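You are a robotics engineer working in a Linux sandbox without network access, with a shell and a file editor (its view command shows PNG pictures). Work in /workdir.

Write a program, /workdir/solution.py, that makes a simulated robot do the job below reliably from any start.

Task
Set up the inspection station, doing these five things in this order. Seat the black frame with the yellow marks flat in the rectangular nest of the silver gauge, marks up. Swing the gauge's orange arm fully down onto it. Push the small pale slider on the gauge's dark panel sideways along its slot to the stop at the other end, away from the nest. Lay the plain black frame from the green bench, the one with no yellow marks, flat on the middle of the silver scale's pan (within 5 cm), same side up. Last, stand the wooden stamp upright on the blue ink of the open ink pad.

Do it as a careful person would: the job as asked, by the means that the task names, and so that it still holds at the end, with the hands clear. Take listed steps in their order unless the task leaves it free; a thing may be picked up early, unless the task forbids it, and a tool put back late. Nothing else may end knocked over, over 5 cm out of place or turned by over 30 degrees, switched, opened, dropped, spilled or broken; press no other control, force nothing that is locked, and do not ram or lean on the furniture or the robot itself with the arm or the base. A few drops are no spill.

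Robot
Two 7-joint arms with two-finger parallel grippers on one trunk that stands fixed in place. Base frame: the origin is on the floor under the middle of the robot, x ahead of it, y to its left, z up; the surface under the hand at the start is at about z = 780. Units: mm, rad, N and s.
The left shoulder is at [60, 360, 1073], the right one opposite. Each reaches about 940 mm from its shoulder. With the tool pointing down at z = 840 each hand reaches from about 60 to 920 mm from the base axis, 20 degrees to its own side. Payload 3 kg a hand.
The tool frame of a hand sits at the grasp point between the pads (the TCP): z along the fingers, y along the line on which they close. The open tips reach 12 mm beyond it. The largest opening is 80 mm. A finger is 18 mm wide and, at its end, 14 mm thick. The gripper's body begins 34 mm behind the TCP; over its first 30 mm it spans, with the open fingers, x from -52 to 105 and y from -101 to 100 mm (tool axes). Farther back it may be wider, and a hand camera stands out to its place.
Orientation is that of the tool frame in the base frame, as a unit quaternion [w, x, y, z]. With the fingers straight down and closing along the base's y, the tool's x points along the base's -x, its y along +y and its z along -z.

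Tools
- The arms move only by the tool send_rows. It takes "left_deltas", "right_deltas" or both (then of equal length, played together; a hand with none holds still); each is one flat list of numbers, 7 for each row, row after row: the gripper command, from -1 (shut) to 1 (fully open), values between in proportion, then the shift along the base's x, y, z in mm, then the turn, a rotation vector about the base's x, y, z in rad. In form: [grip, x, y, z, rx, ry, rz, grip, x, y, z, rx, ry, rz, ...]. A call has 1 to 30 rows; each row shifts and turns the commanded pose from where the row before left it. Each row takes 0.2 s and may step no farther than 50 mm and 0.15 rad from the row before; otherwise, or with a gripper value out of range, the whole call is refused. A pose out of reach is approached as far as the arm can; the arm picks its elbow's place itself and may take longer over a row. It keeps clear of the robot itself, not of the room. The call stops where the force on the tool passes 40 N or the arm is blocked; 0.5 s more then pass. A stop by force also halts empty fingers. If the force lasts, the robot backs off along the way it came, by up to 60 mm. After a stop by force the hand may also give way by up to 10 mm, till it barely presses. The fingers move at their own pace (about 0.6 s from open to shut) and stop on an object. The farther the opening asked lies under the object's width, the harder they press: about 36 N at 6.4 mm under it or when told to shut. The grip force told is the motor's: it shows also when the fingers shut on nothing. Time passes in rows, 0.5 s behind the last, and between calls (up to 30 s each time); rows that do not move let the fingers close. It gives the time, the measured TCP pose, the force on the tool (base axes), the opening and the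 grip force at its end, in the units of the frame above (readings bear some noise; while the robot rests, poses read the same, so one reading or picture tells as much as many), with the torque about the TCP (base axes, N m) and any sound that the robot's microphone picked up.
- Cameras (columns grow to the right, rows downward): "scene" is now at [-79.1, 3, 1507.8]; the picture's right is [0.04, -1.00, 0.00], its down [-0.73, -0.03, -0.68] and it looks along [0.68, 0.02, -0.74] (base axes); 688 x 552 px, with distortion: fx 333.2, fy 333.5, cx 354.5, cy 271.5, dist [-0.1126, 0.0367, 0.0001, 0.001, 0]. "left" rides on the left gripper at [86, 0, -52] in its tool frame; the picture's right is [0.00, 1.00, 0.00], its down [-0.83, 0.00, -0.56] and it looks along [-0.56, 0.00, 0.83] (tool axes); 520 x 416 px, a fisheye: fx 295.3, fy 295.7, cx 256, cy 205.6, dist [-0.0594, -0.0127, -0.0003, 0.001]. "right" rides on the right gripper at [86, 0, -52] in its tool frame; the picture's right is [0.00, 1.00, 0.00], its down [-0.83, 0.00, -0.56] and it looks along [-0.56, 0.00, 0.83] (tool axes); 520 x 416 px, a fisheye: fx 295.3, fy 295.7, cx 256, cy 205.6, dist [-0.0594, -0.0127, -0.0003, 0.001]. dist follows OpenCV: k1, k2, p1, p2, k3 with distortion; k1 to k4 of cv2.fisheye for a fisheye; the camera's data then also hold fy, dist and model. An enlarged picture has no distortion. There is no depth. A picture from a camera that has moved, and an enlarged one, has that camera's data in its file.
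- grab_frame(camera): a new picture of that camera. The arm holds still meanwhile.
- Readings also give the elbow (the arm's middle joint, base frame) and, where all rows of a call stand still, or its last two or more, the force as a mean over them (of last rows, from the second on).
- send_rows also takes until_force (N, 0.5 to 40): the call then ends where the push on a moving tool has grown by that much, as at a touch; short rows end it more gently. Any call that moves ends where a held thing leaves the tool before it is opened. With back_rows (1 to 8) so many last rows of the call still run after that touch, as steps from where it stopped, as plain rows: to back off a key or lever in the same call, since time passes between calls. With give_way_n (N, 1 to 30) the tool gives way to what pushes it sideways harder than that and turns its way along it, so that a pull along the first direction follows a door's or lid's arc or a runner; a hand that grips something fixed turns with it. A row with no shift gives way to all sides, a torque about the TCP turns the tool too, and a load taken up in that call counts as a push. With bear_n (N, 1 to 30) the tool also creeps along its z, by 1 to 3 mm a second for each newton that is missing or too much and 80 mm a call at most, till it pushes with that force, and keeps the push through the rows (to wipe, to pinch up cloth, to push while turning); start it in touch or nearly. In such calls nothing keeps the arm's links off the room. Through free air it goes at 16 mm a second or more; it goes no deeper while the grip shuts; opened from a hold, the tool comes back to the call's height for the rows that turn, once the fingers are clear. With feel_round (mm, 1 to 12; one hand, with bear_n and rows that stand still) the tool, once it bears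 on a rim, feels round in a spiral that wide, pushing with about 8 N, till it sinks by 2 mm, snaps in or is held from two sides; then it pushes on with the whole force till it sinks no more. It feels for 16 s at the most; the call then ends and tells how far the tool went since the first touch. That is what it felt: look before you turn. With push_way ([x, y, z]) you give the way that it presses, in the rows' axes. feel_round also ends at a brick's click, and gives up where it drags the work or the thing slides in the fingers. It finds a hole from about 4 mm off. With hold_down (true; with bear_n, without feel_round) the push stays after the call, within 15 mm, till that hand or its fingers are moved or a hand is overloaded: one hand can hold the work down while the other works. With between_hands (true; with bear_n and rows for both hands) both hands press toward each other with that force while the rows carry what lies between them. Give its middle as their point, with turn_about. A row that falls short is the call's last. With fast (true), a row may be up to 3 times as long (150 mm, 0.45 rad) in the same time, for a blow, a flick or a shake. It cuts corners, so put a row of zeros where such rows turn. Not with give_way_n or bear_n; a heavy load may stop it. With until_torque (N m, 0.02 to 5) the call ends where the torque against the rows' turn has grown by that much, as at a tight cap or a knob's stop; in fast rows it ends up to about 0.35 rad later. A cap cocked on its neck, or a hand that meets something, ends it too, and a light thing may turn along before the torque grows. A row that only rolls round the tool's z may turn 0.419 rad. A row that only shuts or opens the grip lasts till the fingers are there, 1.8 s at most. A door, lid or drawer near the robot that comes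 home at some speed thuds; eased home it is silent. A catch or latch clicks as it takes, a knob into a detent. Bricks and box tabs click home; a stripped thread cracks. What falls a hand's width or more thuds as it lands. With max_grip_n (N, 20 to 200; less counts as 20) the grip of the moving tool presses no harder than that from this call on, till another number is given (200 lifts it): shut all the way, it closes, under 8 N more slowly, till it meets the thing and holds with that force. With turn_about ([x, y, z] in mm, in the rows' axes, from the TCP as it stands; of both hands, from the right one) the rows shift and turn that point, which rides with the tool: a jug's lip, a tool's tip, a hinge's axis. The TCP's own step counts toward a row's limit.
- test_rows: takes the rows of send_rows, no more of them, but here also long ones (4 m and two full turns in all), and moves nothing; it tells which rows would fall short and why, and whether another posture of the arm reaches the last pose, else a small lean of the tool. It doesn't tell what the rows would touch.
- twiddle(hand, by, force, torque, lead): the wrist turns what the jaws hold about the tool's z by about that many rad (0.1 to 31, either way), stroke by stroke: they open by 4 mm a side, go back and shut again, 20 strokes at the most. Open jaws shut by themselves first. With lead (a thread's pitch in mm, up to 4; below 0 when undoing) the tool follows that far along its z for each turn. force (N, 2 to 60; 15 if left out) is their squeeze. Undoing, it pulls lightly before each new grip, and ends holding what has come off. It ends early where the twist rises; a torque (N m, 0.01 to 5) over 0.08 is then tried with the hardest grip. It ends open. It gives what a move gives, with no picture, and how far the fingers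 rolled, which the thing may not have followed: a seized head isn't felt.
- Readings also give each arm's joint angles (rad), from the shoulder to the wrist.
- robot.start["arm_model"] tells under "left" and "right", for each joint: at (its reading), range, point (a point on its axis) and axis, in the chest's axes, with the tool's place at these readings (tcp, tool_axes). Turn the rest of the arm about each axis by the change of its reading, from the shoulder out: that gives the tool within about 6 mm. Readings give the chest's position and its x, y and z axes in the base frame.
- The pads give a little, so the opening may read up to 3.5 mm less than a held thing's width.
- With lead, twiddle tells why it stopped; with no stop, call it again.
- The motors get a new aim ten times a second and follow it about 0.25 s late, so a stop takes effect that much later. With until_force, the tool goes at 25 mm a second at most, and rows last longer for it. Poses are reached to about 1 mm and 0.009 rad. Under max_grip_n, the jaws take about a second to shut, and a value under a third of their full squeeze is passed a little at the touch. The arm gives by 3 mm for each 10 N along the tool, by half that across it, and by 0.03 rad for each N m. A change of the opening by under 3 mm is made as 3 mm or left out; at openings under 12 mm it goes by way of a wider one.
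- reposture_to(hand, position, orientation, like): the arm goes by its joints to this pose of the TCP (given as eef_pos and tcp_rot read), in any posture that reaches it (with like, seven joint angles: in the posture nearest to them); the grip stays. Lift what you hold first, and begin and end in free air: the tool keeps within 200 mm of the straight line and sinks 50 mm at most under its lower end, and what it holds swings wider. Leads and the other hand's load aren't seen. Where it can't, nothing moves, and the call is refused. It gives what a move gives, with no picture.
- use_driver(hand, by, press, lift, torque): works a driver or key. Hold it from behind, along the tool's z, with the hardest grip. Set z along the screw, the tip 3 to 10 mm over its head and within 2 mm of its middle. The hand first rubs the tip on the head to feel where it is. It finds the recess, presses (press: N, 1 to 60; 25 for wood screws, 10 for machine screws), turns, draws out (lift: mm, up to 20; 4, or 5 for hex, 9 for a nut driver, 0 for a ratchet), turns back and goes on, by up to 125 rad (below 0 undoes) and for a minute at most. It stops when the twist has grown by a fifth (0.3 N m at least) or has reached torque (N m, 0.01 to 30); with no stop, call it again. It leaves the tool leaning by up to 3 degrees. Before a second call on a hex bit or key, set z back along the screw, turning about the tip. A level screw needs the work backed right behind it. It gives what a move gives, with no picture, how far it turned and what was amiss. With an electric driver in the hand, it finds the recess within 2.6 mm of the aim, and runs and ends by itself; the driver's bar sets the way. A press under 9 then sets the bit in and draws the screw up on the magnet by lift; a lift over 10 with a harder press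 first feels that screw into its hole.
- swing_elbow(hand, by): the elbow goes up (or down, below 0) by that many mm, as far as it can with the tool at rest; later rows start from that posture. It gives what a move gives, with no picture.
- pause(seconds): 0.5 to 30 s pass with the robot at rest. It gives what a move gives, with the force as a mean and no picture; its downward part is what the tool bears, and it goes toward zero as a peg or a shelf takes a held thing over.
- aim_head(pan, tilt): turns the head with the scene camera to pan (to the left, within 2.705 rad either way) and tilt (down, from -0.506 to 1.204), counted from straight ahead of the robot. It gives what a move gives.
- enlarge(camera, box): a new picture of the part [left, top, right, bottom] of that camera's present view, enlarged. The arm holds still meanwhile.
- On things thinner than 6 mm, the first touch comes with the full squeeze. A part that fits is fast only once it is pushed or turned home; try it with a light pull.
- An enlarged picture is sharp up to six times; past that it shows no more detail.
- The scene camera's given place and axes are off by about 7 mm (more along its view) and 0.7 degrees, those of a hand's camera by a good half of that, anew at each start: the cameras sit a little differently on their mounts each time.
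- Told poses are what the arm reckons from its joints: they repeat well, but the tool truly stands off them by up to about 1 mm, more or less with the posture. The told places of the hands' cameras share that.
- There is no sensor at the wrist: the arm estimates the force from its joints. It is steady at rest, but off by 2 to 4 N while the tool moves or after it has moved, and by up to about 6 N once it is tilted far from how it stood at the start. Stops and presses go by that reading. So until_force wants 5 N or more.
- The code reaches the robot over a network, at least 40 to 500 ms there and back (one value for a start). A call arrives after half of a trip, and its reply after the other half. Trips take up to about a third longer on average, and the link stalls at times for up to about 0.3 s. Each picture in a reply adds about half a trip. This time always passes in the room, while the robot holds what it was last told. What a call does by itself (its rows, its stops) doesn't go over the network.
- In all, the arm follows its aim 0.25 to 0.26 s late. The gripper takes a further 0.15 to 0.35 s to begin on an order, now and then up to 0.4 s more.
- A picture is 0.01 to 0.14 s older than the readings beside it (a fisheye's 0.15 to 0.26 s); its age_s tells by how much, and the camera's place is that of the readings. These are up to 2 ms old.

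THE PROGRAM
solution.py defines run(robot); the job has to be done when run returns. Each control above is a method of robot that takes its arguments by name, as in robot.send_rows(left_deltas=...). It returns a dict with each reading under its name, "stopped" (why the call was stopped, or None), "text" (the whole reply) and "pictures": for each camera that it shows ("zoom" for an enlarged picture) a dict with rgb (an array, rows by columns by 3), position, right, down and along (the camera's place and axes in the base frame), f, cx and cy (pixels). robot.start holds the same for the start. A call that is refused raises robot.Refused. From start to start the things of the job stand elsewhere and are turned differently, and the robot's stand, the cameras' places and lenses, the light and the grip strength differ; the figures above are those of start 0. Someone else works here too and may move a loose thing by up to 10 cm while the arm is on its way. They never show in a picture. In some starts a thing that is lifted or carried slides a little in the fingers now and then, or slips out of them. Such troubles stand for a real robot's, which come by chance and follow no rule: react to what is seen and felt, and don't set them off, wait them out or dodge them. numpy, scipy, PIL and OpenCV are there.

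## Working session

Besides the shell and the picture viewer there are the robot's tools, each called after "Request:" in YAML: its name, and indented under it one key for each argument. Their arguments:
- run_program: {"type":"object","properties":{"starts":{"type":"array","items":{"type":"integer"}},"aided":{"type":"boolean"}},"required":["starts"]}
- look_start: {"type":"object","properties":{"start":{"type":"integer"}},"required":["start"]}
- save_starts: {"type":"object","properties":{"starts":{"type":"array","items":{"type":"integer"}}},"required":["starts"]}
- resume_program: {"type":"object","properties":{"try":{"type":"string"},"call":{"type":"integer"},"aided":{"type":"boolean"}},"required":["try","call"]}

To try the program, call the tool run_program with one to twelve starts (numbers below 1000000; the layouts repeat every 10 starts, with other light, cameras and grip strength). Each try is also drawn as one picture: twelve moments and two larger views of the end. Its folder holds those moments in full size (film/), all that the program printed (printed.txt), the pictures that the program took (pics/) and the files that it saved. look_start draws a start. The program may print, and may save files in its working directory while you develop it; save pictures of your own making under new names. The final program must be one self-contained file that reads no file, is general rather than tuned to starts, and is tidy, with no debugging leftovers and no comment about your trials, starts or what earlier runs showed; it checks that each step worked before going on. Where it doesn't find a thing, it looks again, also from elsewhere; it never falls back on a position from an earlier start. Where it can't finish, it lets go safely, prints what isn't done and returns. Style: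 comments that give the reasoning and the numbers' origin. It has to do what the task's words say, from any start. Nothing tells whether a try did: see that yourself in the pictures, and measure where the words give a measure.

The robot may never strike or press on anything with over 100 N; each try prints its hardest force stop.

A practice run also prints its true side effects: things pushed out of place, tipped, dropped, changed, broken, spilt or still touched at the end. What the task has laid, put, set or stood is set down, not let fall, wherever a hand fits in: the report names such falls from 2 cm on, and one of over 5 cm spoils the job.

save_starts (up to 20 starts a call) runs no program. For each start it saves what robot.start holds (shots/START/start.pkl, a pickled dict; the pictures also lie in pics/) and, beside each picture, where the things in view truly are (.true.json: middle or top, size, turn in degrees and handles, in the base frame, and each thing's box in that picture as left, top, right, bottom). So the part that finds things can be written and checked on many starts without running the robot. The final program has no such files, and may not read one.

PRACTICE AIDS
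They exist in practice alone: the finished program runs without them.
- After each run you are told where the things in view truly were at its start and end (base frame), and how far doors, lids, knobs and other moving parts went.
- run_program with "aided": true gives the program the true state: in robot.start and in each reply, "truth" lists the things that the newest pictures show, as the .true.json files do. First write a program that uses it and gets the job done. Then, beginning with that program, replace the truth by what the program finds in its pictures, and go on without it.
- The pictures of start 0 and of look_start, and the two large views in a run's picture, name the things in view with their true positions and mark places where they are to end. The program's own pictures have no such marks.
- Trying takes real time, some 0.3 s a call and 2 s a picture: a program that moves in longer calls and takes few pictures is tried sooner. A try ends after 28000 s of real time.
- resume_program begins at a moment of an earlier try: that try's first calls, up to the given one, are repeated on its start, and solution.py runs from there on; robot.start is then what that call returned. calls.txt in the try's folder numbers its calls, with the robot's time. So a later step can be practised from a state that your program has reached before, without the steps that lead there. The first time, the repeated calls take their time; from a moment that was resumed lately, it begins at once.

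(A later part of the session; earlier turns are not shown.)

Request:
run_program:
  starts: [1,2,3,4,5,6,7,8,9]
  aided: true

```text
start 1: the program ran to its end; ended at 397 s after 179 calls; force stops 0; side effects: none; picture: runs/008_start1/film.png
truly, at the start (base frame, mm): yellow-marked master frame middle [581.0, -131.0, 798.0], turned -179.0 degrees; gauge nest top [785.0, -108.0, 792.0], turned -90.0 degrees; gauge arm middle [922.0, -115.0, 935.0], turned to 85.0 degrees (shut 0.0, open 108.0); gauge switch middle [760.0, -262.0, 833.0], slid to 0.0 (shut 0.0, open 18.0); plastic frame middle [315.0, -483.0, 798.0], turned -15.0 degrees; kitchen scale pan top [838.0, -470.0, 798.0], turned -90.0 degrees; rubber stamp middle [449.0, -333.0, 819.0], turned 95.0 degrees; ink pad top [382.0, 0.0, 794.0], turned 8.0 degrees; plastic offcut middle [500.0, -369.0, 783.0], turned -87.0 degrees; plastic offcut middle [510.0, -309.0, 783.0], turned -63.0 degrees; ink pad middle [377.0, 36.0, 788.0], turned 8.0 degrees; blue wiping cloth middle [565.0, -520.0, 783.0], its own corners [[501.0, -463.0, 781.0], [500.0, -469.0, 783.0], [503.0, -469.0, 784.0], [506.0, -464.0, 786.0]], 27% lying open; plastic offcut middle [515.0, 51.0, 787.0], turned -102.0 degrees; kitchen scale tare button middle [707.0, -544.0, 799.0], slid to -0.0 (shut 0.0, open 2.0); offcut tin middle [550.0, 35.0, 797.0], turned -87.0 degrees; plastic offcut middle [551.0, 51.0, 787.0], turned -85.0 degrees
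truly, at the end (base frame, mm): yellow-marked master frame middle [786.0, -107.0, 810.0], turned -90.0 degrees; gauge nest top [785.0, -108.0, 792.0], turned -90.0 degrees; gauge arm middle [837.0, -115.0, 851.0], turned to -0.2 degrees (shut 0.0, open 108.0); gauge switch middle [760.0, -280.0, 833.0], slid to 18.0 (shut 0.0, open 18.0); plastic frame middle [836.0, -469.0, 816.0], turned -91.0 degrees; kitchen scale pan top [838.0, -470.0, 798.0], turned -90.0 degrees; rubber stamp middle [382.0, -1.0, 833.0], turned -172.0 degrees; ink pad top [382.0, 0.0, 794.0], turned 8.0 degrees; stretch film roll middle [580.0, 760.0, 905.0], turned -90.0 degrees; count key middle [487.0, -709.0, 824.0], slid to -0.0 (shut 0.0, open 5.0); blue wiping cloth middle [565.0, -520.0, 783.0], its own corners [[501.0, -463.0, 781.0], [500.0, -469.0, 783.0], [503.0, -469.0, 784.0], [506.0, -464.0, 786.0]], 27% lying open; zero key middle [487.0, -734.0, 824.0], slid to -0.0 (shut 0.0, open 5.0); plastic offcut middle [500.0, -369.0, 783.0], turned -87.0 degrees
truly, parts that move: gauge arm turns from 0 (shut) to 108 (open) degrees: 85 at the start, -0.2 to 85 on the way, -0.2 at the end; gauge switch slides from 0 (shut) to 18 (open) mm: 0 at the start, 0 to 18 on the way, 18 at the end; kitchen scale tare button slides from 0 (shut) to 2 (open) mm: -0 at the start, -0 to -0 on the way, -0 at the end; count key slides from 0 (shut) to 5 (open) mm: -0 at the start, -0 to -0 on the way, -0 at the end; zero key slides from 0 (shut) to 5 (open) mm: -0 at the start, -0 to -0 on the way, -0 at the end; black nipper handle turns from 0 (shut) to 20 (open) degrees: 20 at the start, 20 to 20 on the way, 20 at the end; small spray bottle trigger turns from 0 (shut) to 20 (open) degrees: -0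 at the start, -0 to -0 on the way, -0 at the end; top drawer slides from 0 (shut) to 380 (open) mm: 0 at the start, 0 to 0 on the way, 0 at the end
Trying again: the marked frame has moved.
All five steps are done.

start 2: the program ran to its end; ended at 646 s after 304 calls; force stops 0; side effects: stamp tipped; picture: runs/008_start2/film.png
truly, at the start (base frame, mm): yellow-marked master frame middle [513.0, 37.0, 798.0], turned 168.0 degrees; gauge nest top [785.0, 92.0, 792.0], turned -90.0 degrees; gauge arm middle [922.0, 85.0, 935.0], turned to 85.0 degrees (shut 0.0, open 108.0); gauge switch middle [760.0, -62.0, 833.0], slid to 0.0 (shut 0.0, open 18.0); plastic frame middle [294.0, -235.0, 798.0], turned -120.0 degrees; kitchen scale pan top [838.0, -270.0, 798.0], turned -90.0 degrees; rubber stamp middle [310.0, 12.0, 819.0], turned -149.0 degrees; ink pad top [323.0, 369.0, 794.0], turned 165.0 degrees; plastic offcut middle [589.0, -119.0, 783.0], turned -39.0 degrees; plastic offcut middle [549.0, -145.0, 783.0], turned -23.0 degrees; plastic offcut middle [500.0, -169.0, 783.0], turned -87.0 degrees; plastic offcut middle [510.0, -109.0, 783.0], turned -63.0 degrees; blue wiping cloth middle [565.0, -320.0, 783.0], its own corners [[501.0, -263.0, 781.0], [500.0, -269.0, 783.0], [503.0, -269.0, 784.0], [506.0, -264.0, 786.0]], 27% lying open; kitchen scale tare button middle [707.0, -345.0, 799.0], slid to -0.0 (shut 0.0, open 2.0); offcut tin middle [550.0, 235.0, 797.0], turned -87.0 degrees; kitchen scale middle [820.0, -270.0, 789.0], turned -90.0 degrees
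truly, at the end (base frame, mm): yellow-marked master frame middle [786.0, 92.0, 810.0], turned -90.0 degrees; gauge nest top [785.0, 92.0, 792.0], turned -90.0 degrees; gauge arm middle [837.0, 85.0, 851.0], turned to -0.2 degrees (shut 0.0, open 108.0); gauge switch middle [760.0, -80.0, 833.0], slid to 18.0 (shut 0.0, open 18.0); plastic frame middle [838.0, -271.0, 816.0], turned -91.0 degrees; kitchen scale pan top [838.0, -270.0, 798.0], turned -90.0 degrees; rubber stamp middle [246.0, 59.0, 796.0], turned -104.0 degrees; ink pad top [323.0, 369.0, 794.0], turned 165.0 degrees; count key middle [487.0, -509.0, 824.0], slid to -0.0 (shut 0.0, open 5.0); zero key middle [487.0, -534.0, 824.0], slid to -0.0 (shut 0.0, open 5.0); hand brush middle [520.0, -810.0, 919.0], turned -87.0 degrees; black nipper handle middle [556.0, 393.0, 785.0], turned to 20.0 degrees (shut 0.0, open 20.0)
truly, parts that move: gauge arm turns from 0 (shut) to 108 (open) degrees: 85 at the start, -0.2 to 85 on the way, -0.2 at the end; gauge switch slides from 0 (shut) to 18 (open) mm: 0 at the start, 0 to 18 on the way, 18 at the end; kitchen scale tare button slides from 0 (shut) to 2 (open) mm: -0 at the start, -0 to -0 on the way, -0 at the end; black nipper handle turns from 0 (shut) to 20 (open) degrees: 20 at the start, 20 to 20 on the way, 20 at the end; count key slides from 0 (shut) to 5 (open) mm: -0 at the start, -0 to -0 on the way, -0 at the end; zero key slides from 0 (shut) to 5 (open) mm: -0 at the start, -0 to -0 on the way, -0 at the end; small spray bottle trigger turns from 0 (shut) to 20 (open) degrees: -0 at the start, -0 to -0 on the way, -0 at the end; top drawer slides from 0 (shut) to 380 (open) mm: 0 at the start, 0 to 0 on the way, 0 at the end
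Trying again: the right arm did not arrive (stopped in row 12 (right hand): the held thing left the tool; the commanded pose is now the measured one).
Trying again: the right arm did not arrive (stopped in row 8 (right hand): the held thing left the tool; the commanded pose is now the measured one).
Trying again: the stamp has moved.
Trying again: the stamp has moved.
Trying again: the stamp has moved.
Trying again: the stamp has moved.
Trying again: the stamp has moved.
Trying again: the stamp has moved.
Not done: stand the stamp on the ink.

start 3: the program ran to its end; ended at 284 s after 126 calls; force stops 0; side effects: none; picture: runs/008_start3/film.png
truly, at the start (base frame, mm): yellow-marked master frame middle [456.0, -184.0, 798.0], turned 9.0 degrees; gauge nest top [785.0, -108.0, 792.0], turned -90.0 degrees; gauge arm middle [922.0, -115.0, 935.0], turned to 85.0 degrees (shut 0.0, open 108.0); gauge switch middle [760.0, -262.0, 833.0], slid to 0.0 (shut 0.0, open 18.0); plastic frame middle [376.0, -503.0, 798.0], turned -5.0 degrees; kitchen scale pan top [838.0, -470.0, 798.0], turned -90.0 degrees; rubber stamp middle [282.0, -218.0, 819.0], turned 44.0 degrees; ink pad top [293.0, 87.0, 794.0], turned -62.0 degrees; blue wiping cloth middle [565.0, -520.0, 783.0], its own corners [[501.0, -463.0, 781.0], [500.0, -469.0, 783.0], [503.0, -469.0, 784.0], [506.0, -464.0, 786.0]], 27% lying open; plastic offcut middle [500.0, -369.0, 783.0], turned -87.0 degrees; plastic offcut middle [549.0, -345.0, 783.0], turned -23.0 degrees; plastic offcut middle [510.0, -309.0, 783.0], turned -63.0 degrees; plastic offcut middle [589.0, -319.0, 783.0], turned -39.0 degrees; count key middle [487.0, -709.0, 824.0], slid to -0.0 (shut 0.0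, open 5.0); kitchen scale tare button middle [707.0, -544.0, 799.0], slid to -0.0 (shut 0.0, open 2.0); plastic offcut middle [587.0, 51.0, 787.0], turned -69.0 degrees
truly, at the end (base frame, mm): yellow-marked master frame middle [785.0, -109.0, 810.0], turned -90.0 degrees; gauge nest top [785.0, -108.0, 792.0], turned -90.0 degrees; gauge arm middle [837.0, -115.0, 851.0], turned to -0.2 degrees (shut 0.0, open 108.0); gauge switch middle [760.0, -280.0, 833.0], slid to 18.0 (shut 0.0, open 18.0); plastic frame middle [838.0, -469.0, 816.0], turned -90.0 degrees; kitchen scale pan top [838.0, -470.0, 798.0], turned -90.0 degrees; rubber stamp middle [295.0, 84.0, 833.0], turned 118.0 degrees; ink pad top [293.0, 87.0, 794.0], turned -62.0 degrees; stretch film roll middle [580.0, 760.0, 905.0], turned -90.0 degrees; count key middle [487.0, -709.0, 824.0], slid to -0.0 (shut 0.0, open 5.0); blue wiping cloth middle [565.0, -520.0, 783.0], its own corners [[501.0, -463.0, 781.0], [500.0, -469.0, 783.0], [503.0, -469.0, 784.0], [506.0, -464.0, 786.0]], 27% lying open; zero key middle [487.0, -734.0, 824.0], slid to -0.0 (shut 0.0, open 5.0)
truly, parts that move: gauge arm turns from 0 (shut) to 108 (open) degrees: 85 at the start, -0.2 to 85 on the way, -0.2 at the end; gauge switch slides from 0 (shut) to 18 (open) mm: 0 at the start, 0 to 18 on the way, 18 at the end; count key slides from 0 (shut) to 5 (open) mm: -0 at the start, -0 to -0 on the way, -0 at the end; kitchen scale tare button slides from 0 (shut) to 2 (open) mm: -0 at the start, -0 to -0 on the way, -0 at the end; zero key slides from 0 (shut) to 5 (open) mm: -0 at the start, -0 to -0 on the way, -0 at the end; top drawer slides from 0 (shut) to 380 (open) mm: 0 at the start, 0 to 0 on the way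, 0 at the end; small spray bottle trigger turns from 0 (shut) to 20 (open) degrees: -0 at the start, -0 to -0 on the way, -0 at the end; black nipper handle turns from 0 (shut) to 20 (open) degrees: 20 at the start, 20 to 20 on the way, 20 at the end
All five steps are done.

start 4: the program ran to its end; ended at 480 s after 239 calls; force stops 0; side effects: none; picture: runs/008_start4/film.png
truly, at the start (base frame, mm): yellow-marked master frame middle [521.0, -144.0, 798.0], turned -167.0 degrees; gauge nest top [785.0, -108.0, 792.0], turned -90.0 degrees; gauge arm middle [922.0, -115.0, 935.0], turned to 85.0 degrees (shut 0.0, open 108.0); gauge switch middle [760.0, -262.0, 833.0], slid to 0.0 (shut 0.0, open 18.0); plastic frame middle [337.0, -371.0, 798.0], turned -150.0 degrees; kitchen scale pan top [838.0, -470.0, 798.0], turned -90.0 degrees; rubber stamp middle [285.0, 3.0, 819.0], turned 122.0 degrees; ink pad top [257.0, 236.0, 794.0], turned 171.0 degrees; plastic offcut middle [500.0, -369.0, 783.0], turned -87.0 degrees; plastic offcut middle [515.0, 51.0, 787.0], turned -102.0 degrees; plastic offcut middle [533.0, 23.0, 787.0], turned -85.0 degrees; ink pad middle [251.0, 200.0, 788.0], turned 171.0 degrees; offcut tin middle [550.0, 35.0, 797.0], turned -87.0 degrees; blue wiping cloth middle [565.0, -520.0, 783.0], its own corners [[501.0, -463.0, 781.0], [500.0, -469.0, 783.0], [503.0, -469.0, 784.0], [506.0, -464.0, 786.0]], 27% lying open; sprue nippers middle [563.0, 152.0, 785.0], turned 6.0 degrees; black nipper handle middle [556.0, 193.0, 785.0], turned to 20.0 degrees (shut 0.0, open 20.0)
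truly, at the end (base frame, mm): yellow-marked master frame middle [786.0, -107.0, 810.0], turned -90.0 degrees; gauge nest top [785.0, -108.0, 792.0], turned -90.0 degrees; gauge arm middle [837.0, -115.0, 851.0], turned to -0.2 degrees (shut 0.0, open 108.0); gauge switch middle [760.0, -280.0, 833.0], slid to 18.0 (shut 0.0, open 18.0); plastic frame middle [839.0, -474.0, 816.0], turned -90.0 degrees; kitchen scale pan top [838.0, -470.0, 798.0], turned -90.0 degrees; rubber stamp middle [287.0, 0.0, 819.0], turned 123.0 degrees; ink pad top [257.0, 236.0, 794.0], turned 171.0 degrees; stretch film roll middle [580.0, 760.0, 905.0], turned -90.0 degrees; count key middle [487.0, -709.0, 824.0], slid to -0.0 (shut 0.0, open 5.0); blue wiping cloth middle [565.0, -520.0, 783.0], its own corners [[501.0, -463.0, 781.0], [500.0, -469.0, 783.0], [503.0, -469.0, 784.0], [506.0, -464.0, 786.0]], 27% lying open; zero key middle [487.0, -734.0, 824.0], slid to -0.0 (shut 0.0, open 5.0); plastic offcut middle [500.0, -369.0, 783.0], turned -87.0 degrees
truly, parts that move: gauge arm turns from 0 (shut) to 108 (open) degrees: 85 at the start, -0.2 to 85 on the way, -0.2 at the end; gauge switch slides from 0 (shut) to 18 (open) mm: 0 at the start, 0 to 18 on the way, 18 at the end; black nipper handle turns from 0 (shut) to 20 (open) degrees: 20 at the start, 20 to 20 on the way, 20 at the end; count key slides from 0 (shut) to 5 (open) mm: -0 at the start, -0 to -0 on the way, -0 at the end; zero key slides from 0 (shut) to 5 (open) mm: -0 at the start, -0 to -0 on the way, -0 at the end; kitchen scale tare button slides from 0 (shut) to 2 (open) mm: -0 at the start, -0 to -0 on the way, -0 at the end; small spray bottle trigger turns from 0 (shut) to 20 (open) degrees: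 -0 at the start, -0 to -0 on the way, -0 at the end; top drawer slides from 0 (shut) to 380 (open) mm: 0 at the start, 0 to 0 on the way, 0 at the end
Trying again: the marked frame has moved.
Trying again: the right arm did not arrive (out of reach).
Trying again: the right arm did not arrive (out of reach).
Trying again: the right arm did not arrive (out of reach).
Trying again: the right arm did not arrive (out of reach).
Trying again: the right arm did not arrive (out of reach).
Trying again: the right arm did not arrive (out of reach).
Trying again: the right arm did not arrive (out of reach).
Not done: stand the stamp on the ink.

start 5: the program ran to its end; ended at 709 s after 309 calls; force stops 0; side effects: stamp tipped; picture: runs/008_start5/film.png
truly, at the start (base frame, mm): yellow-marked master frame middle [567.0, 24.0, 798.0], turned 13.0 degrees; gauge nest top [785.0, 92.0, 792.0], turned -90.0 degrees; gauge arm middle [922.0, 85.0, 935.0], turned to 85.0 degrees (shut 0.0, open 108.0); gauge switch middle [760.0, -62.0, 833.0], slid to 0.0 (shut 0.0, open 18.0); plastic frame middle [301.0, -321.0, 798.0], turned 19.0 degrees; kitchen scale pan top [838.0, -270.0, 798.0], turned -90.0 degrees; rubber stamp middle [398.0, -124.0, 819.0], turned 87.0 degrees; ink pad top [350.0, 387.0, 794.0], turned 87.0 degrees; offcut tin middle [550.0, 235.0, 797.0], turned -87.0 degrees; plastic offcut middle [587.0, 251.0, 787.0], turned -69.0 degrees; plastic offcut middle [569.0, 223.0, 787.0], turned -83.0 degrees; plastic offcut middle [551.0, 251.0, 787.0], turned -85.0 degrees; plastic offcut middle [533.0, 223.0, 787.0], turned -85.0 degrees; plastic offcut middle [515.0, 251.0, 787.0], turned -102.0 degrees; sprue nippers middle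 [563.0, 352.0, 785.0], turned 6.0 degrees; black nipper handle middle [556.0, 393.0, 785.0], turned to 20.0 degrees (shut 0.0, open 20.0)
truly, at the end (base frame, mm): yellow-marked master frame middle [785.0, 95.0, 810.0], turned -90.0 degrees; gauge nest top [785.0, 92.0, 792.0], turned -90.0 degrees; gauge arm middle [837.0, 85.0, 851.0], turned to -0.2 degrees (shut 0.0, open 108.0); gauge switch middle [760.0, -80.0, 833.0], slid to 18.0 (shut 0.0, open 18.0); plastic frame middle [837.0, -269.0, 816.0], turned -91.0 degrees; kitchen scale pan top [838.0, -270.0, 798.0], turned -90.0 degrees; rubber stamp middle [538.0, 102.0, 796.0], turned 129.0 degrees; ink pad top [350.0, 387.0, 794.0], turned 87.0 degrees; count key middle [487.0, -509.0, 824.0], slid to -0.0 (shut 0.0, open 5.0); zero key middle [487.0, -534.0, 824.0], slid to -0.0 (shut 0.0, open 5.0); hand brush middle [520.0, -810.0, 919.0], turned -87.0 degrees; black nipper handle middle [556.0, 393.0, 785.0], turned to 20.0 degrees (shut 0.0, open 20.0)
truly, parts that move: gauge arm turns from 0 (shut) to 108 (open) degrees: 85 at the start, -0.2 to 85.1 on the way, -0.2 at the end; gauge switch slides from 0 (shut) to 18 (open) mm: 0 at the start, 0 to 18 on the way, 18 at the end; black nipper handle turns from 0 (shut) to 20 (open) degrees: 20 at the start, 20 to 20 on the way, 20 at the end; kitchen scale tare button slides from 0 (shut) to 2 (open) mm: -0 at the start, -0 to -0 on the way, -0 at the end; count key slides from 0 (shut) to 5 (open) mm: -0 at the start, -0 to -0 on the way, -0 at the end; zero key slides from 0 (shut) to 5 (open) mm: -0 at the start, -0 to -0 on the way, -0 at the end; small spray bottle trigger turns from 0 (shut) to 20 (open) degrees: -0 at the start, -0 to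 -0 on the way, -0 at the end; top drawer slides from 0 (shut) to 380 (open) mm: 0 at the start, 0 to 0 on the way, 0 at the end
Trying again: the left arm did not arrive (stopped in row 5 (left hand): the held thing left the tool; the commanded pose is now the measured one).
Trying again: the left arm did not arrive (stopped in row 14 (left hand): the held thing left the tool; the commanded pose is now the measured one).
Trying again: the left arm did not arrive (stopped in row 17 (left hand): the held thing left the tool; the commanded pose is now the measured one).
Trying again: the stamp is nowhere to be seen.
Trying again: the stamp is nowhere to be seen.
Trying again: the stamp is nowhere to be seen.
Trying again: the stamp is nowhere to be seen.
Trying again: the stamp is nowhere to be seen.
Trying again: the stamp is nowhere to be seen.
Not done: stand the stamp on the ink.

start 6: the program ran to its end; ended at 313 s after 131 calls; force stops 0; side effects: none; picture: runs/008_start6/film.png
truly, at the start (base frame, mm): yellow-marked master frame middle [436.0, 61.0, 798.0], turned 91.0 degrees; gauge nest top [785.0, 92.0, 792.0], turned -90.0 degrees; gauge arm middle [922.0, 85.0, 935.0], turned to 85.0 degrees (shut 0.0, open 108.0); gauge switch middle [760.0, -62.0, 833.0], slid to 0.0 (shut 0.0, open 18.0); plastic frame middle [295.0, -274.0, 798.0], turned 55.0 degrees; kitchen scale pan top [838.0, -270.0, 798.0], turned -90.0 degrees; rubber stamp middle [345.0, 211.0, 819.0], turned -118.0 degrees; ink pad top [374.0, 393.0, 794.0], turned 98.0 degrees; plastic offcut middle [515.0, 251.0, 787.0], turned -102.0 degrees; offcut tin middle [550.0, 235.0, 797.0], turned -87.0 degrees; plastic offcut middle [551.0, 251.0, 787.0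], turned -85.0 degrees; plastic offcut middle [587.0, 251.0, 787.0], turned -69.0 degrees; sprue nippers middle [563.0, 351.0, 785.0], turned 6.0 degrees; black nipper handle middle [556.0, 393.0, 785.0], turned to 20.0 degrees (shut 0.0, open 20.0); ink pad middle [338.0, 388.0, 788.0], turned 98.0 degrees; plastic offcut middle [549.0, -145.0, 783.0], turned -23.0 degrees
truly, at the end (base frame, mm): yellow-marked master frame middle [786.0, 90.0, 810.0], turned -90.0 degrees; gauge nest top [785.0, 92.0, 792.0], turned -90.0 degrees; gauge arm middle [837.0, 85.0, 851.0], turned to -0.2 degrees (shut 0.0, open 108.0); gauge switch middle [760.0, -80.0, 833.0], slid to 18.0 (shut 0.0, open 18.0); plastic frame middle [838.0, -271.0, 816.0], turned -90.0 degrees; kitchen scale pan top [838.0, -270.0, 798.0], turned -90.0 degrees; rubber stamp middle [373.0, 394.0, 833.0], turned -81.0 degrees; ink pad top [374.0, 393.0, 794.0], turned 98.0 degrees; count key middle [487.0, -509.0, 824.0], slid to -0.0 (shut 0.0, open 5.0); zero key middle [487.0, -534.0, 824.0], slid to -0.0 (shut 0.0, open 5.0); hand brush middle [520.0, -810.0, 919.0], turned -87.0 degrees; black nipper handle middle [556.0, 393.0, 785.0], turned to 20.0 degrees (shut 0.0, open 20.0); ink pad middle [338.0, 388.0, 788.0], turned 98.0 degrees
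truly, parts that move: gauge arm turns from 0 (shut) to 108 (open) degrees: 85 at the start, -0.2 to 85 on the way, -0.2 at the end; gauge switch slides from 0 (shut) to 18 (open) mm: 0 at the start, 0 to 18 on the way, 18 at the end; black nipper handle turns from 0 (shut) to 20 (open) degrees: 20 at the start, 20 to 20 on the way, 20 at the end; kitchen scale tare button slides from 0 (shut) to 2 (open) mm: -0 at the start, -0 to -0 on the way, -0 at the end; count key slides from 0 (shut) to 5 (open) mm: -0 at the start, -0 to -0 on the way, -0 at the end; zero key slides from 0 (shut) to 5 (open) mm: -0 at the start, -0 to -0 on the way, -0 at the end; top drawer slides from 0 (shut) to 380 (open) mm: 0 at the start, 0 to 0 on the way, 0 at the end; small spray bottle trigger turns from 0 (shut) to 20 (open) degrees: -0 at the start, -0 to -0 on the way, -0 at the end
All five steps are done.

start 7: the program ran to its end; ended at 380 s after 185 calls; force stops 0; side effects: none; picture: runs/008_start7/film.png
truly, at the start (base frame, mm): yellow-marked master frame middle [415.0, -296.0, 798.0], turned -92.0 degrees; gauge nest top [785.0, -158.0, 792.0], turned -90.0 degrees; gauge arm middle [922.0, -165.0, 935.0], turned to 85.0 degrees (shut 0.0, open 108.0); gauge switch middle [760.0, -312.0, 833.0], slid to 0.0 (shut 0.0, open 18.0); plastic frame middle [395.0, -535.0, 798.0], turned -179.0 degrees; kitchen scale pan top [838.0, -520.0, 798.0], turned -90.0 degrees; rubber stamp middle [270.0, -202.0, 819.0], turned 49.0 degrees; ink pad top [387.0, -76.0, 794.0], turned -13.0 degrees; plastic offcut middle [587.0, 1.0, 787.0], turned -69.0 degrees; offcut tin middle [550.0, -15.0, 797.0], turned -87.0 degrees; plastic offcut middle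 [569.0, -27.0, 787.0], turned -83.0 degrees; plastic offcut middle [551.0, 1.0, 787.0], turned -85.0 degrees; sprue nippers middle [563.0, 101.0, 785.0], turned 6.0 degrees; plastic offcut middle [533.0, -27.0, 787.0], turned -85.0 degrees; plastic offcut middle [515.0, 1.0, 787.0], turned -102.0 degrees; black nipper handle middle [556.0, 143.0, 785.0], turned to 20.0 degrees (shut 0.0, open 20.0)
truly, at the end (base frame, mm): yellow-marked master frame middle [783.0, -158.0, 810.0], turned -89.0 degrees; gauge nest top [785.0, -158.0, 792.0], turned -90.0 degrees; gauge arm middle [837.0, -165.0, 851.0], turned to -0.2 degrees (shut 0.0, open 108.0); gauge switch middle [760.0, -330.0, 833.0], slid to 18.0 (shut 0.0, open 18.0); plastic frame middle [838.0, -521.0, 816.0], turned -90.0 degrees; kitchen scale pan top [838.0, -520.0, 798.0], turned -90.0 degrees; rubber stamp middle [386.0, -76.0, 833.0], turned -12.0 degrees; ink pad top [387.0, -76.0, 794.0], turned -13.0 degrees; stretch film roll middle [580.0, 710.0, 905.0], turned -90.0 degrees; blue wiping cloth middle [565.0, -570.0, 783.0], its own corners [[501.0, -513.0, 781.0], [500.0, -519.0, 783.0], [503.0, -519.0, 784.0], [506.0, -514.0, 786.0]], 27% lying open; emergency stop knob middle [748.0, 575.0, 860.0], slid to 0.0 (shut 0.0, open 7.0)
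truly, parts that move: gauge arm turns from 0 (shut) to 108 (open) degrees: 85 at the start, -0.2 to 85 on the way, -0.2 at the end; gauge switch slides from 0 (shut) to 18 (open) mm: 0 at the start, 0 to 18 on the way, 18 at the end; black nipper handle turns from 0 (shut) to 20 (open) degrees: 20 at the start, 20 to 20 on the way, 20 at the end; emergency stop knob slides from 0 (shut) to 7 (open) mm: 0 at the start, 0 to 0 on the way, 0 at the end; top drawer slides from 0 (shut) to 380 (open) mm: 0 at the start, 0 to 0 on the way, 0 at the end; kitchen scale tare button slides from 0 (shut) to 2 (open) mm: -0 at the start, -0 to -0 on the way, -0 at the end; small spray bottle trigger turns from 0 (shut) to 20 (open) degrees: -0 at the start, -0 to -0 on the way, -0 at the end; count key slides from 0 (shut) to 5 (open) mm: -0 at the start, -0 to -0 on the way, -0 at the end
Trying again: the marked frame has moved.
Trying again: the right arm did not arrive (stopped in row 5 (right hand): the held thing left the tool; the commanded pose is now the measured one).
All five steps are done.

start 8: the program ran to its end; ended at 323 s after 151 calls; force stops 0; side effects: none; picture: runs/008_start8/film.png
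truly, at the start (base frame, mm): yellow-marked master frame middle [540.0, 257.0, 798.0], turned -90.0 degrees; gauge nest top [785.0, 292.0, 792.0], turned -90.0 degrees; gauge arm middle [922.0, 285.0, 935.0], turned to 85.0 degrees (shut 0.0, open 108.0); gauge switch middle [760.0, 138.0, 833.0], slid to 0.0 (shut 0.0, open 18.0); plastic frame middle [301.0, -85.0, 798.0], turned 28.0 degrees; kitchen scale pan top [838.0, -70.0, 798.0], turned -90.0 degrees; rubber stamp middle [395.0, 290.0, 819.0], turned -52.0 degrees; ink pad top [290.0, 511.0, 794.0], turned 13.0 degrees; offcut tin middle [550.0, 435.0, 797.0], turned -87.0 degrees; ink pad middle [282.0, 546.0, 788.0], turned 13.0 degrees; sprue nippers middle [563.0, 552.0, 785.0], turned 6.0 degrees
truly, at the end (base frame, mm): yellow-marked master frame middle [786.0, 292.0, 810.0], turned -90.0 degrees; gauge nest top [785.0, 292.0, 792.0], turned -90.0 degrees; gauge arm middle [837.0, 285.0, 851.0], turned to -0.2 degrees (shut 0.0, open 108.0); gauge switch middle [760.0, 120.0, 833.0], slid to 18.0 (shut 0.0, open 18.0); plastic frame middle [837.0, -71.0, 816.0], turned -90.0 degrees; kitchen scale pan top [838.0, -70.0, 798.0], turned -90.0 degrees; rubber stamp middle [293.0, 511.0, 833.0], turned 13.0 degrees; ink pad top [290.0, 511.0, 794.0], turned 13.0 degrees; hand brush middle [520.0, -610.0, 919.0], turned -87.0 degrees; zero key middle [487.0, -334.0, 824.0], slid to -0.0 (shut 0.0, open 5.0); offcut tin middle [550.0, 435.0, 797.0], turned -87.0 degrees; sprue nippers middle [563.0, 552.0, 785.0], turned 6.0 degrees; count key middle [487.0, -309.0, 824.0], slid to -0.0 (shut 0.0, open 5.0); black nipper handle middle [556.0, 593.0, 785.0], turned to 20.0 degrees (shut 0.0, open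 20.0); dustpan middle [740.0, -620.0, 912.0], turned -90.0 degrees
truly, parts that move: gauge arm turns from 0 (shut) to 108 (open) degrees: 85 at the start, -0.2 to 85 on the way, -0.2 at the end; gauge switch slides from 0 (shut) to 18 (open) mm: 0 at the start, 0 to 18 on the way, 18 at the end; black nipper handle turns from 0 (shut) to 20 (open) degrees: 20 at the start, 20 to 20 on the way, 20 at the end; zero key slides from 0 (shut) to 5 (open) mm: -0 at the start, -0 to -0 on the way, -0 at the end; count key slides from 0 (shut) to 5 (open) mm: -0 at the start, -0 to -0 on the way, -0 at the end; top drawer slides from 0 (shut) to 380 (open) mm: 0 at the start, 0 to 0 on the way, 0 at the end; kitchen scale tare button slides from 0 (shut) to 2 (open) mm: -0 at the start, -0 to -0 on the way, -0 at the end; small spray bottle trigger turns from 0 (shut) to 20 (open) degrees: -0 at the start, -0 to -0 on the way, -0 at the end
All five steps are done.

start 9: the program ran to its end; ended at 293 s after 221 calls; force stops 0; side effects: none; picture: runs/008_start9/film.png
truly, at the start (base frame, mm): yellow-marked master frame middle [553.0, -166.0, 798.0], turned 1.0 degrees; gauge nest top [785.0, -108.0, 792.0], turned -90.0 degrees; gauge arm middle [922.0, -115.0, 935.0], turned to 85.0 degrees (shut 0.0, open 108.0); gauge switch middle [760.0, -262.0, 833.0], slid to 0.0 (shut 0.0, open 18.0); plastic frame middle [344.0, -303.0, 798.0], turned 176.0 degrees; kitchen scale pan top [838.0, -470.0, 798.0], turned -90.0 degrees; rubber stamp middle [296.0, -116.0, 819.0], turned 92.0 degrees; ink pad top [260.0, 238.0, 794.0], turned -121.0 degrees; plastic offcut middle [515.0, 51.0, 787.0], turned -102.0 degrees; offcut tin middle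 [550.0, 35.0, 797.0], turned -87.0 degrees; sprue nippers middle [563.0, 152.0, 785.0], turned 6.0 degrees; black nipper handle middle [556.0, 193.0, 785.0], turned to 20.0 degrees (shut 0.0, open 20.0); blue wiping cloth middle [565.0, -520.0, 783.0], its own corners [[501.0, -463.0, 781.0], [500.0, -469.0, 783.0], [503.0, -469.0, 784.0], [506.0, -464.0, 786.0]], 27% lying open
truly, at the end (base frame, mm): yellow-marked master frame middle [786.0, -108.0, 810.0], turned -90.0 degrees; gauge nest top [785.0, -108.0, 792.0], turned -90.0 degrees; gauge arm middle [837.0, -115.0, 851.0], turned to -0.2 degrees (shut 0.0, open 108.0); gauge switch middle [760.0, -280.0, 833.0], slid to 18.0 (shut 0.0, open 18.0); plastic frame middle [838.0, -473.0, 816.0], turned -89.0 degrees; kitchen scale pan top [838.0, -470.0, 798.0], turned -90.0 degrees; rubber stamp middle [296.0, -116.0, 819.0], turned 92.0 degrees; ink pad top [260.0, 238.0, 794.0], turned -121.0 degrees; stretch film roll middle [580.0, 760.0, 905.0], turned -90.0 degrees; count key middle [487.0, -709.0, 824.0], slid to -0.0 (shut 0.0, open 5.0); blue wiping cloth middle [565.0, -520.0, 783.0], its own corners [[501.0, -463.0, 781.0], [500.0, -469.0, 783.0], [503.0, -469.0, 784.0], [506.0, -464.0, 786.0]], 27% lying open; zero key middle [487.0, -734.0, 824.0], slid to -0.0 (shut 0.0, open 5.0)
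truly, parts that move: gauge arm turns from 0 (shut) to 108 (open) degrees: 85 at the start, -0.2 to 85 on the way, -0.2 at the end; gauge switch slides from 0 (shut) to 18 (open) mm: 0 at the start, 0 to 18 on the way, 18 at the end; black nipper handle turns from 0 (shut) to 20 (open) degrees: 20 at the start, 20 to 20 on the way, 20 at the end; count key slides from 0 (shut) to 5 (open) mm: -0 at the start, -0 to -0 on the way, -0 at the end; zero key slides from 0 (shut) to 5 (open) mm: -0 at the start, -0 to -0 on the way, -0 at the end; kitchen scale tare button slides from 0 (shut) to 2 (open) mm: -0 at the start, -0 to -0 on the way, -0 at the end; top drawer slides from 0 (shut) to 380 (open) mm: 0 at the start, 0 to 0 on the way, 0 at the end; small spray bottle trigger turns from 0 (shut) to 20 (open) degrees: -0 at the start, -0 to -0 on the way, -0 at the end
Trying again: no hand can take the stamp to the ink pad.
Trying again: no hand can take the stamp to the ink pad.
Trying again: no hand can take the stamp to the ink pad.
Trying again: no hand can take the stamp to the ink pad.
Trying again: no hand can take the stamp to the ink pad.
Trying again: no hand can take the stamp to the ink pad.
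Trying again: no hand can take the stamp to the ink pad.
Not done: stand the stamp on the ink.
```

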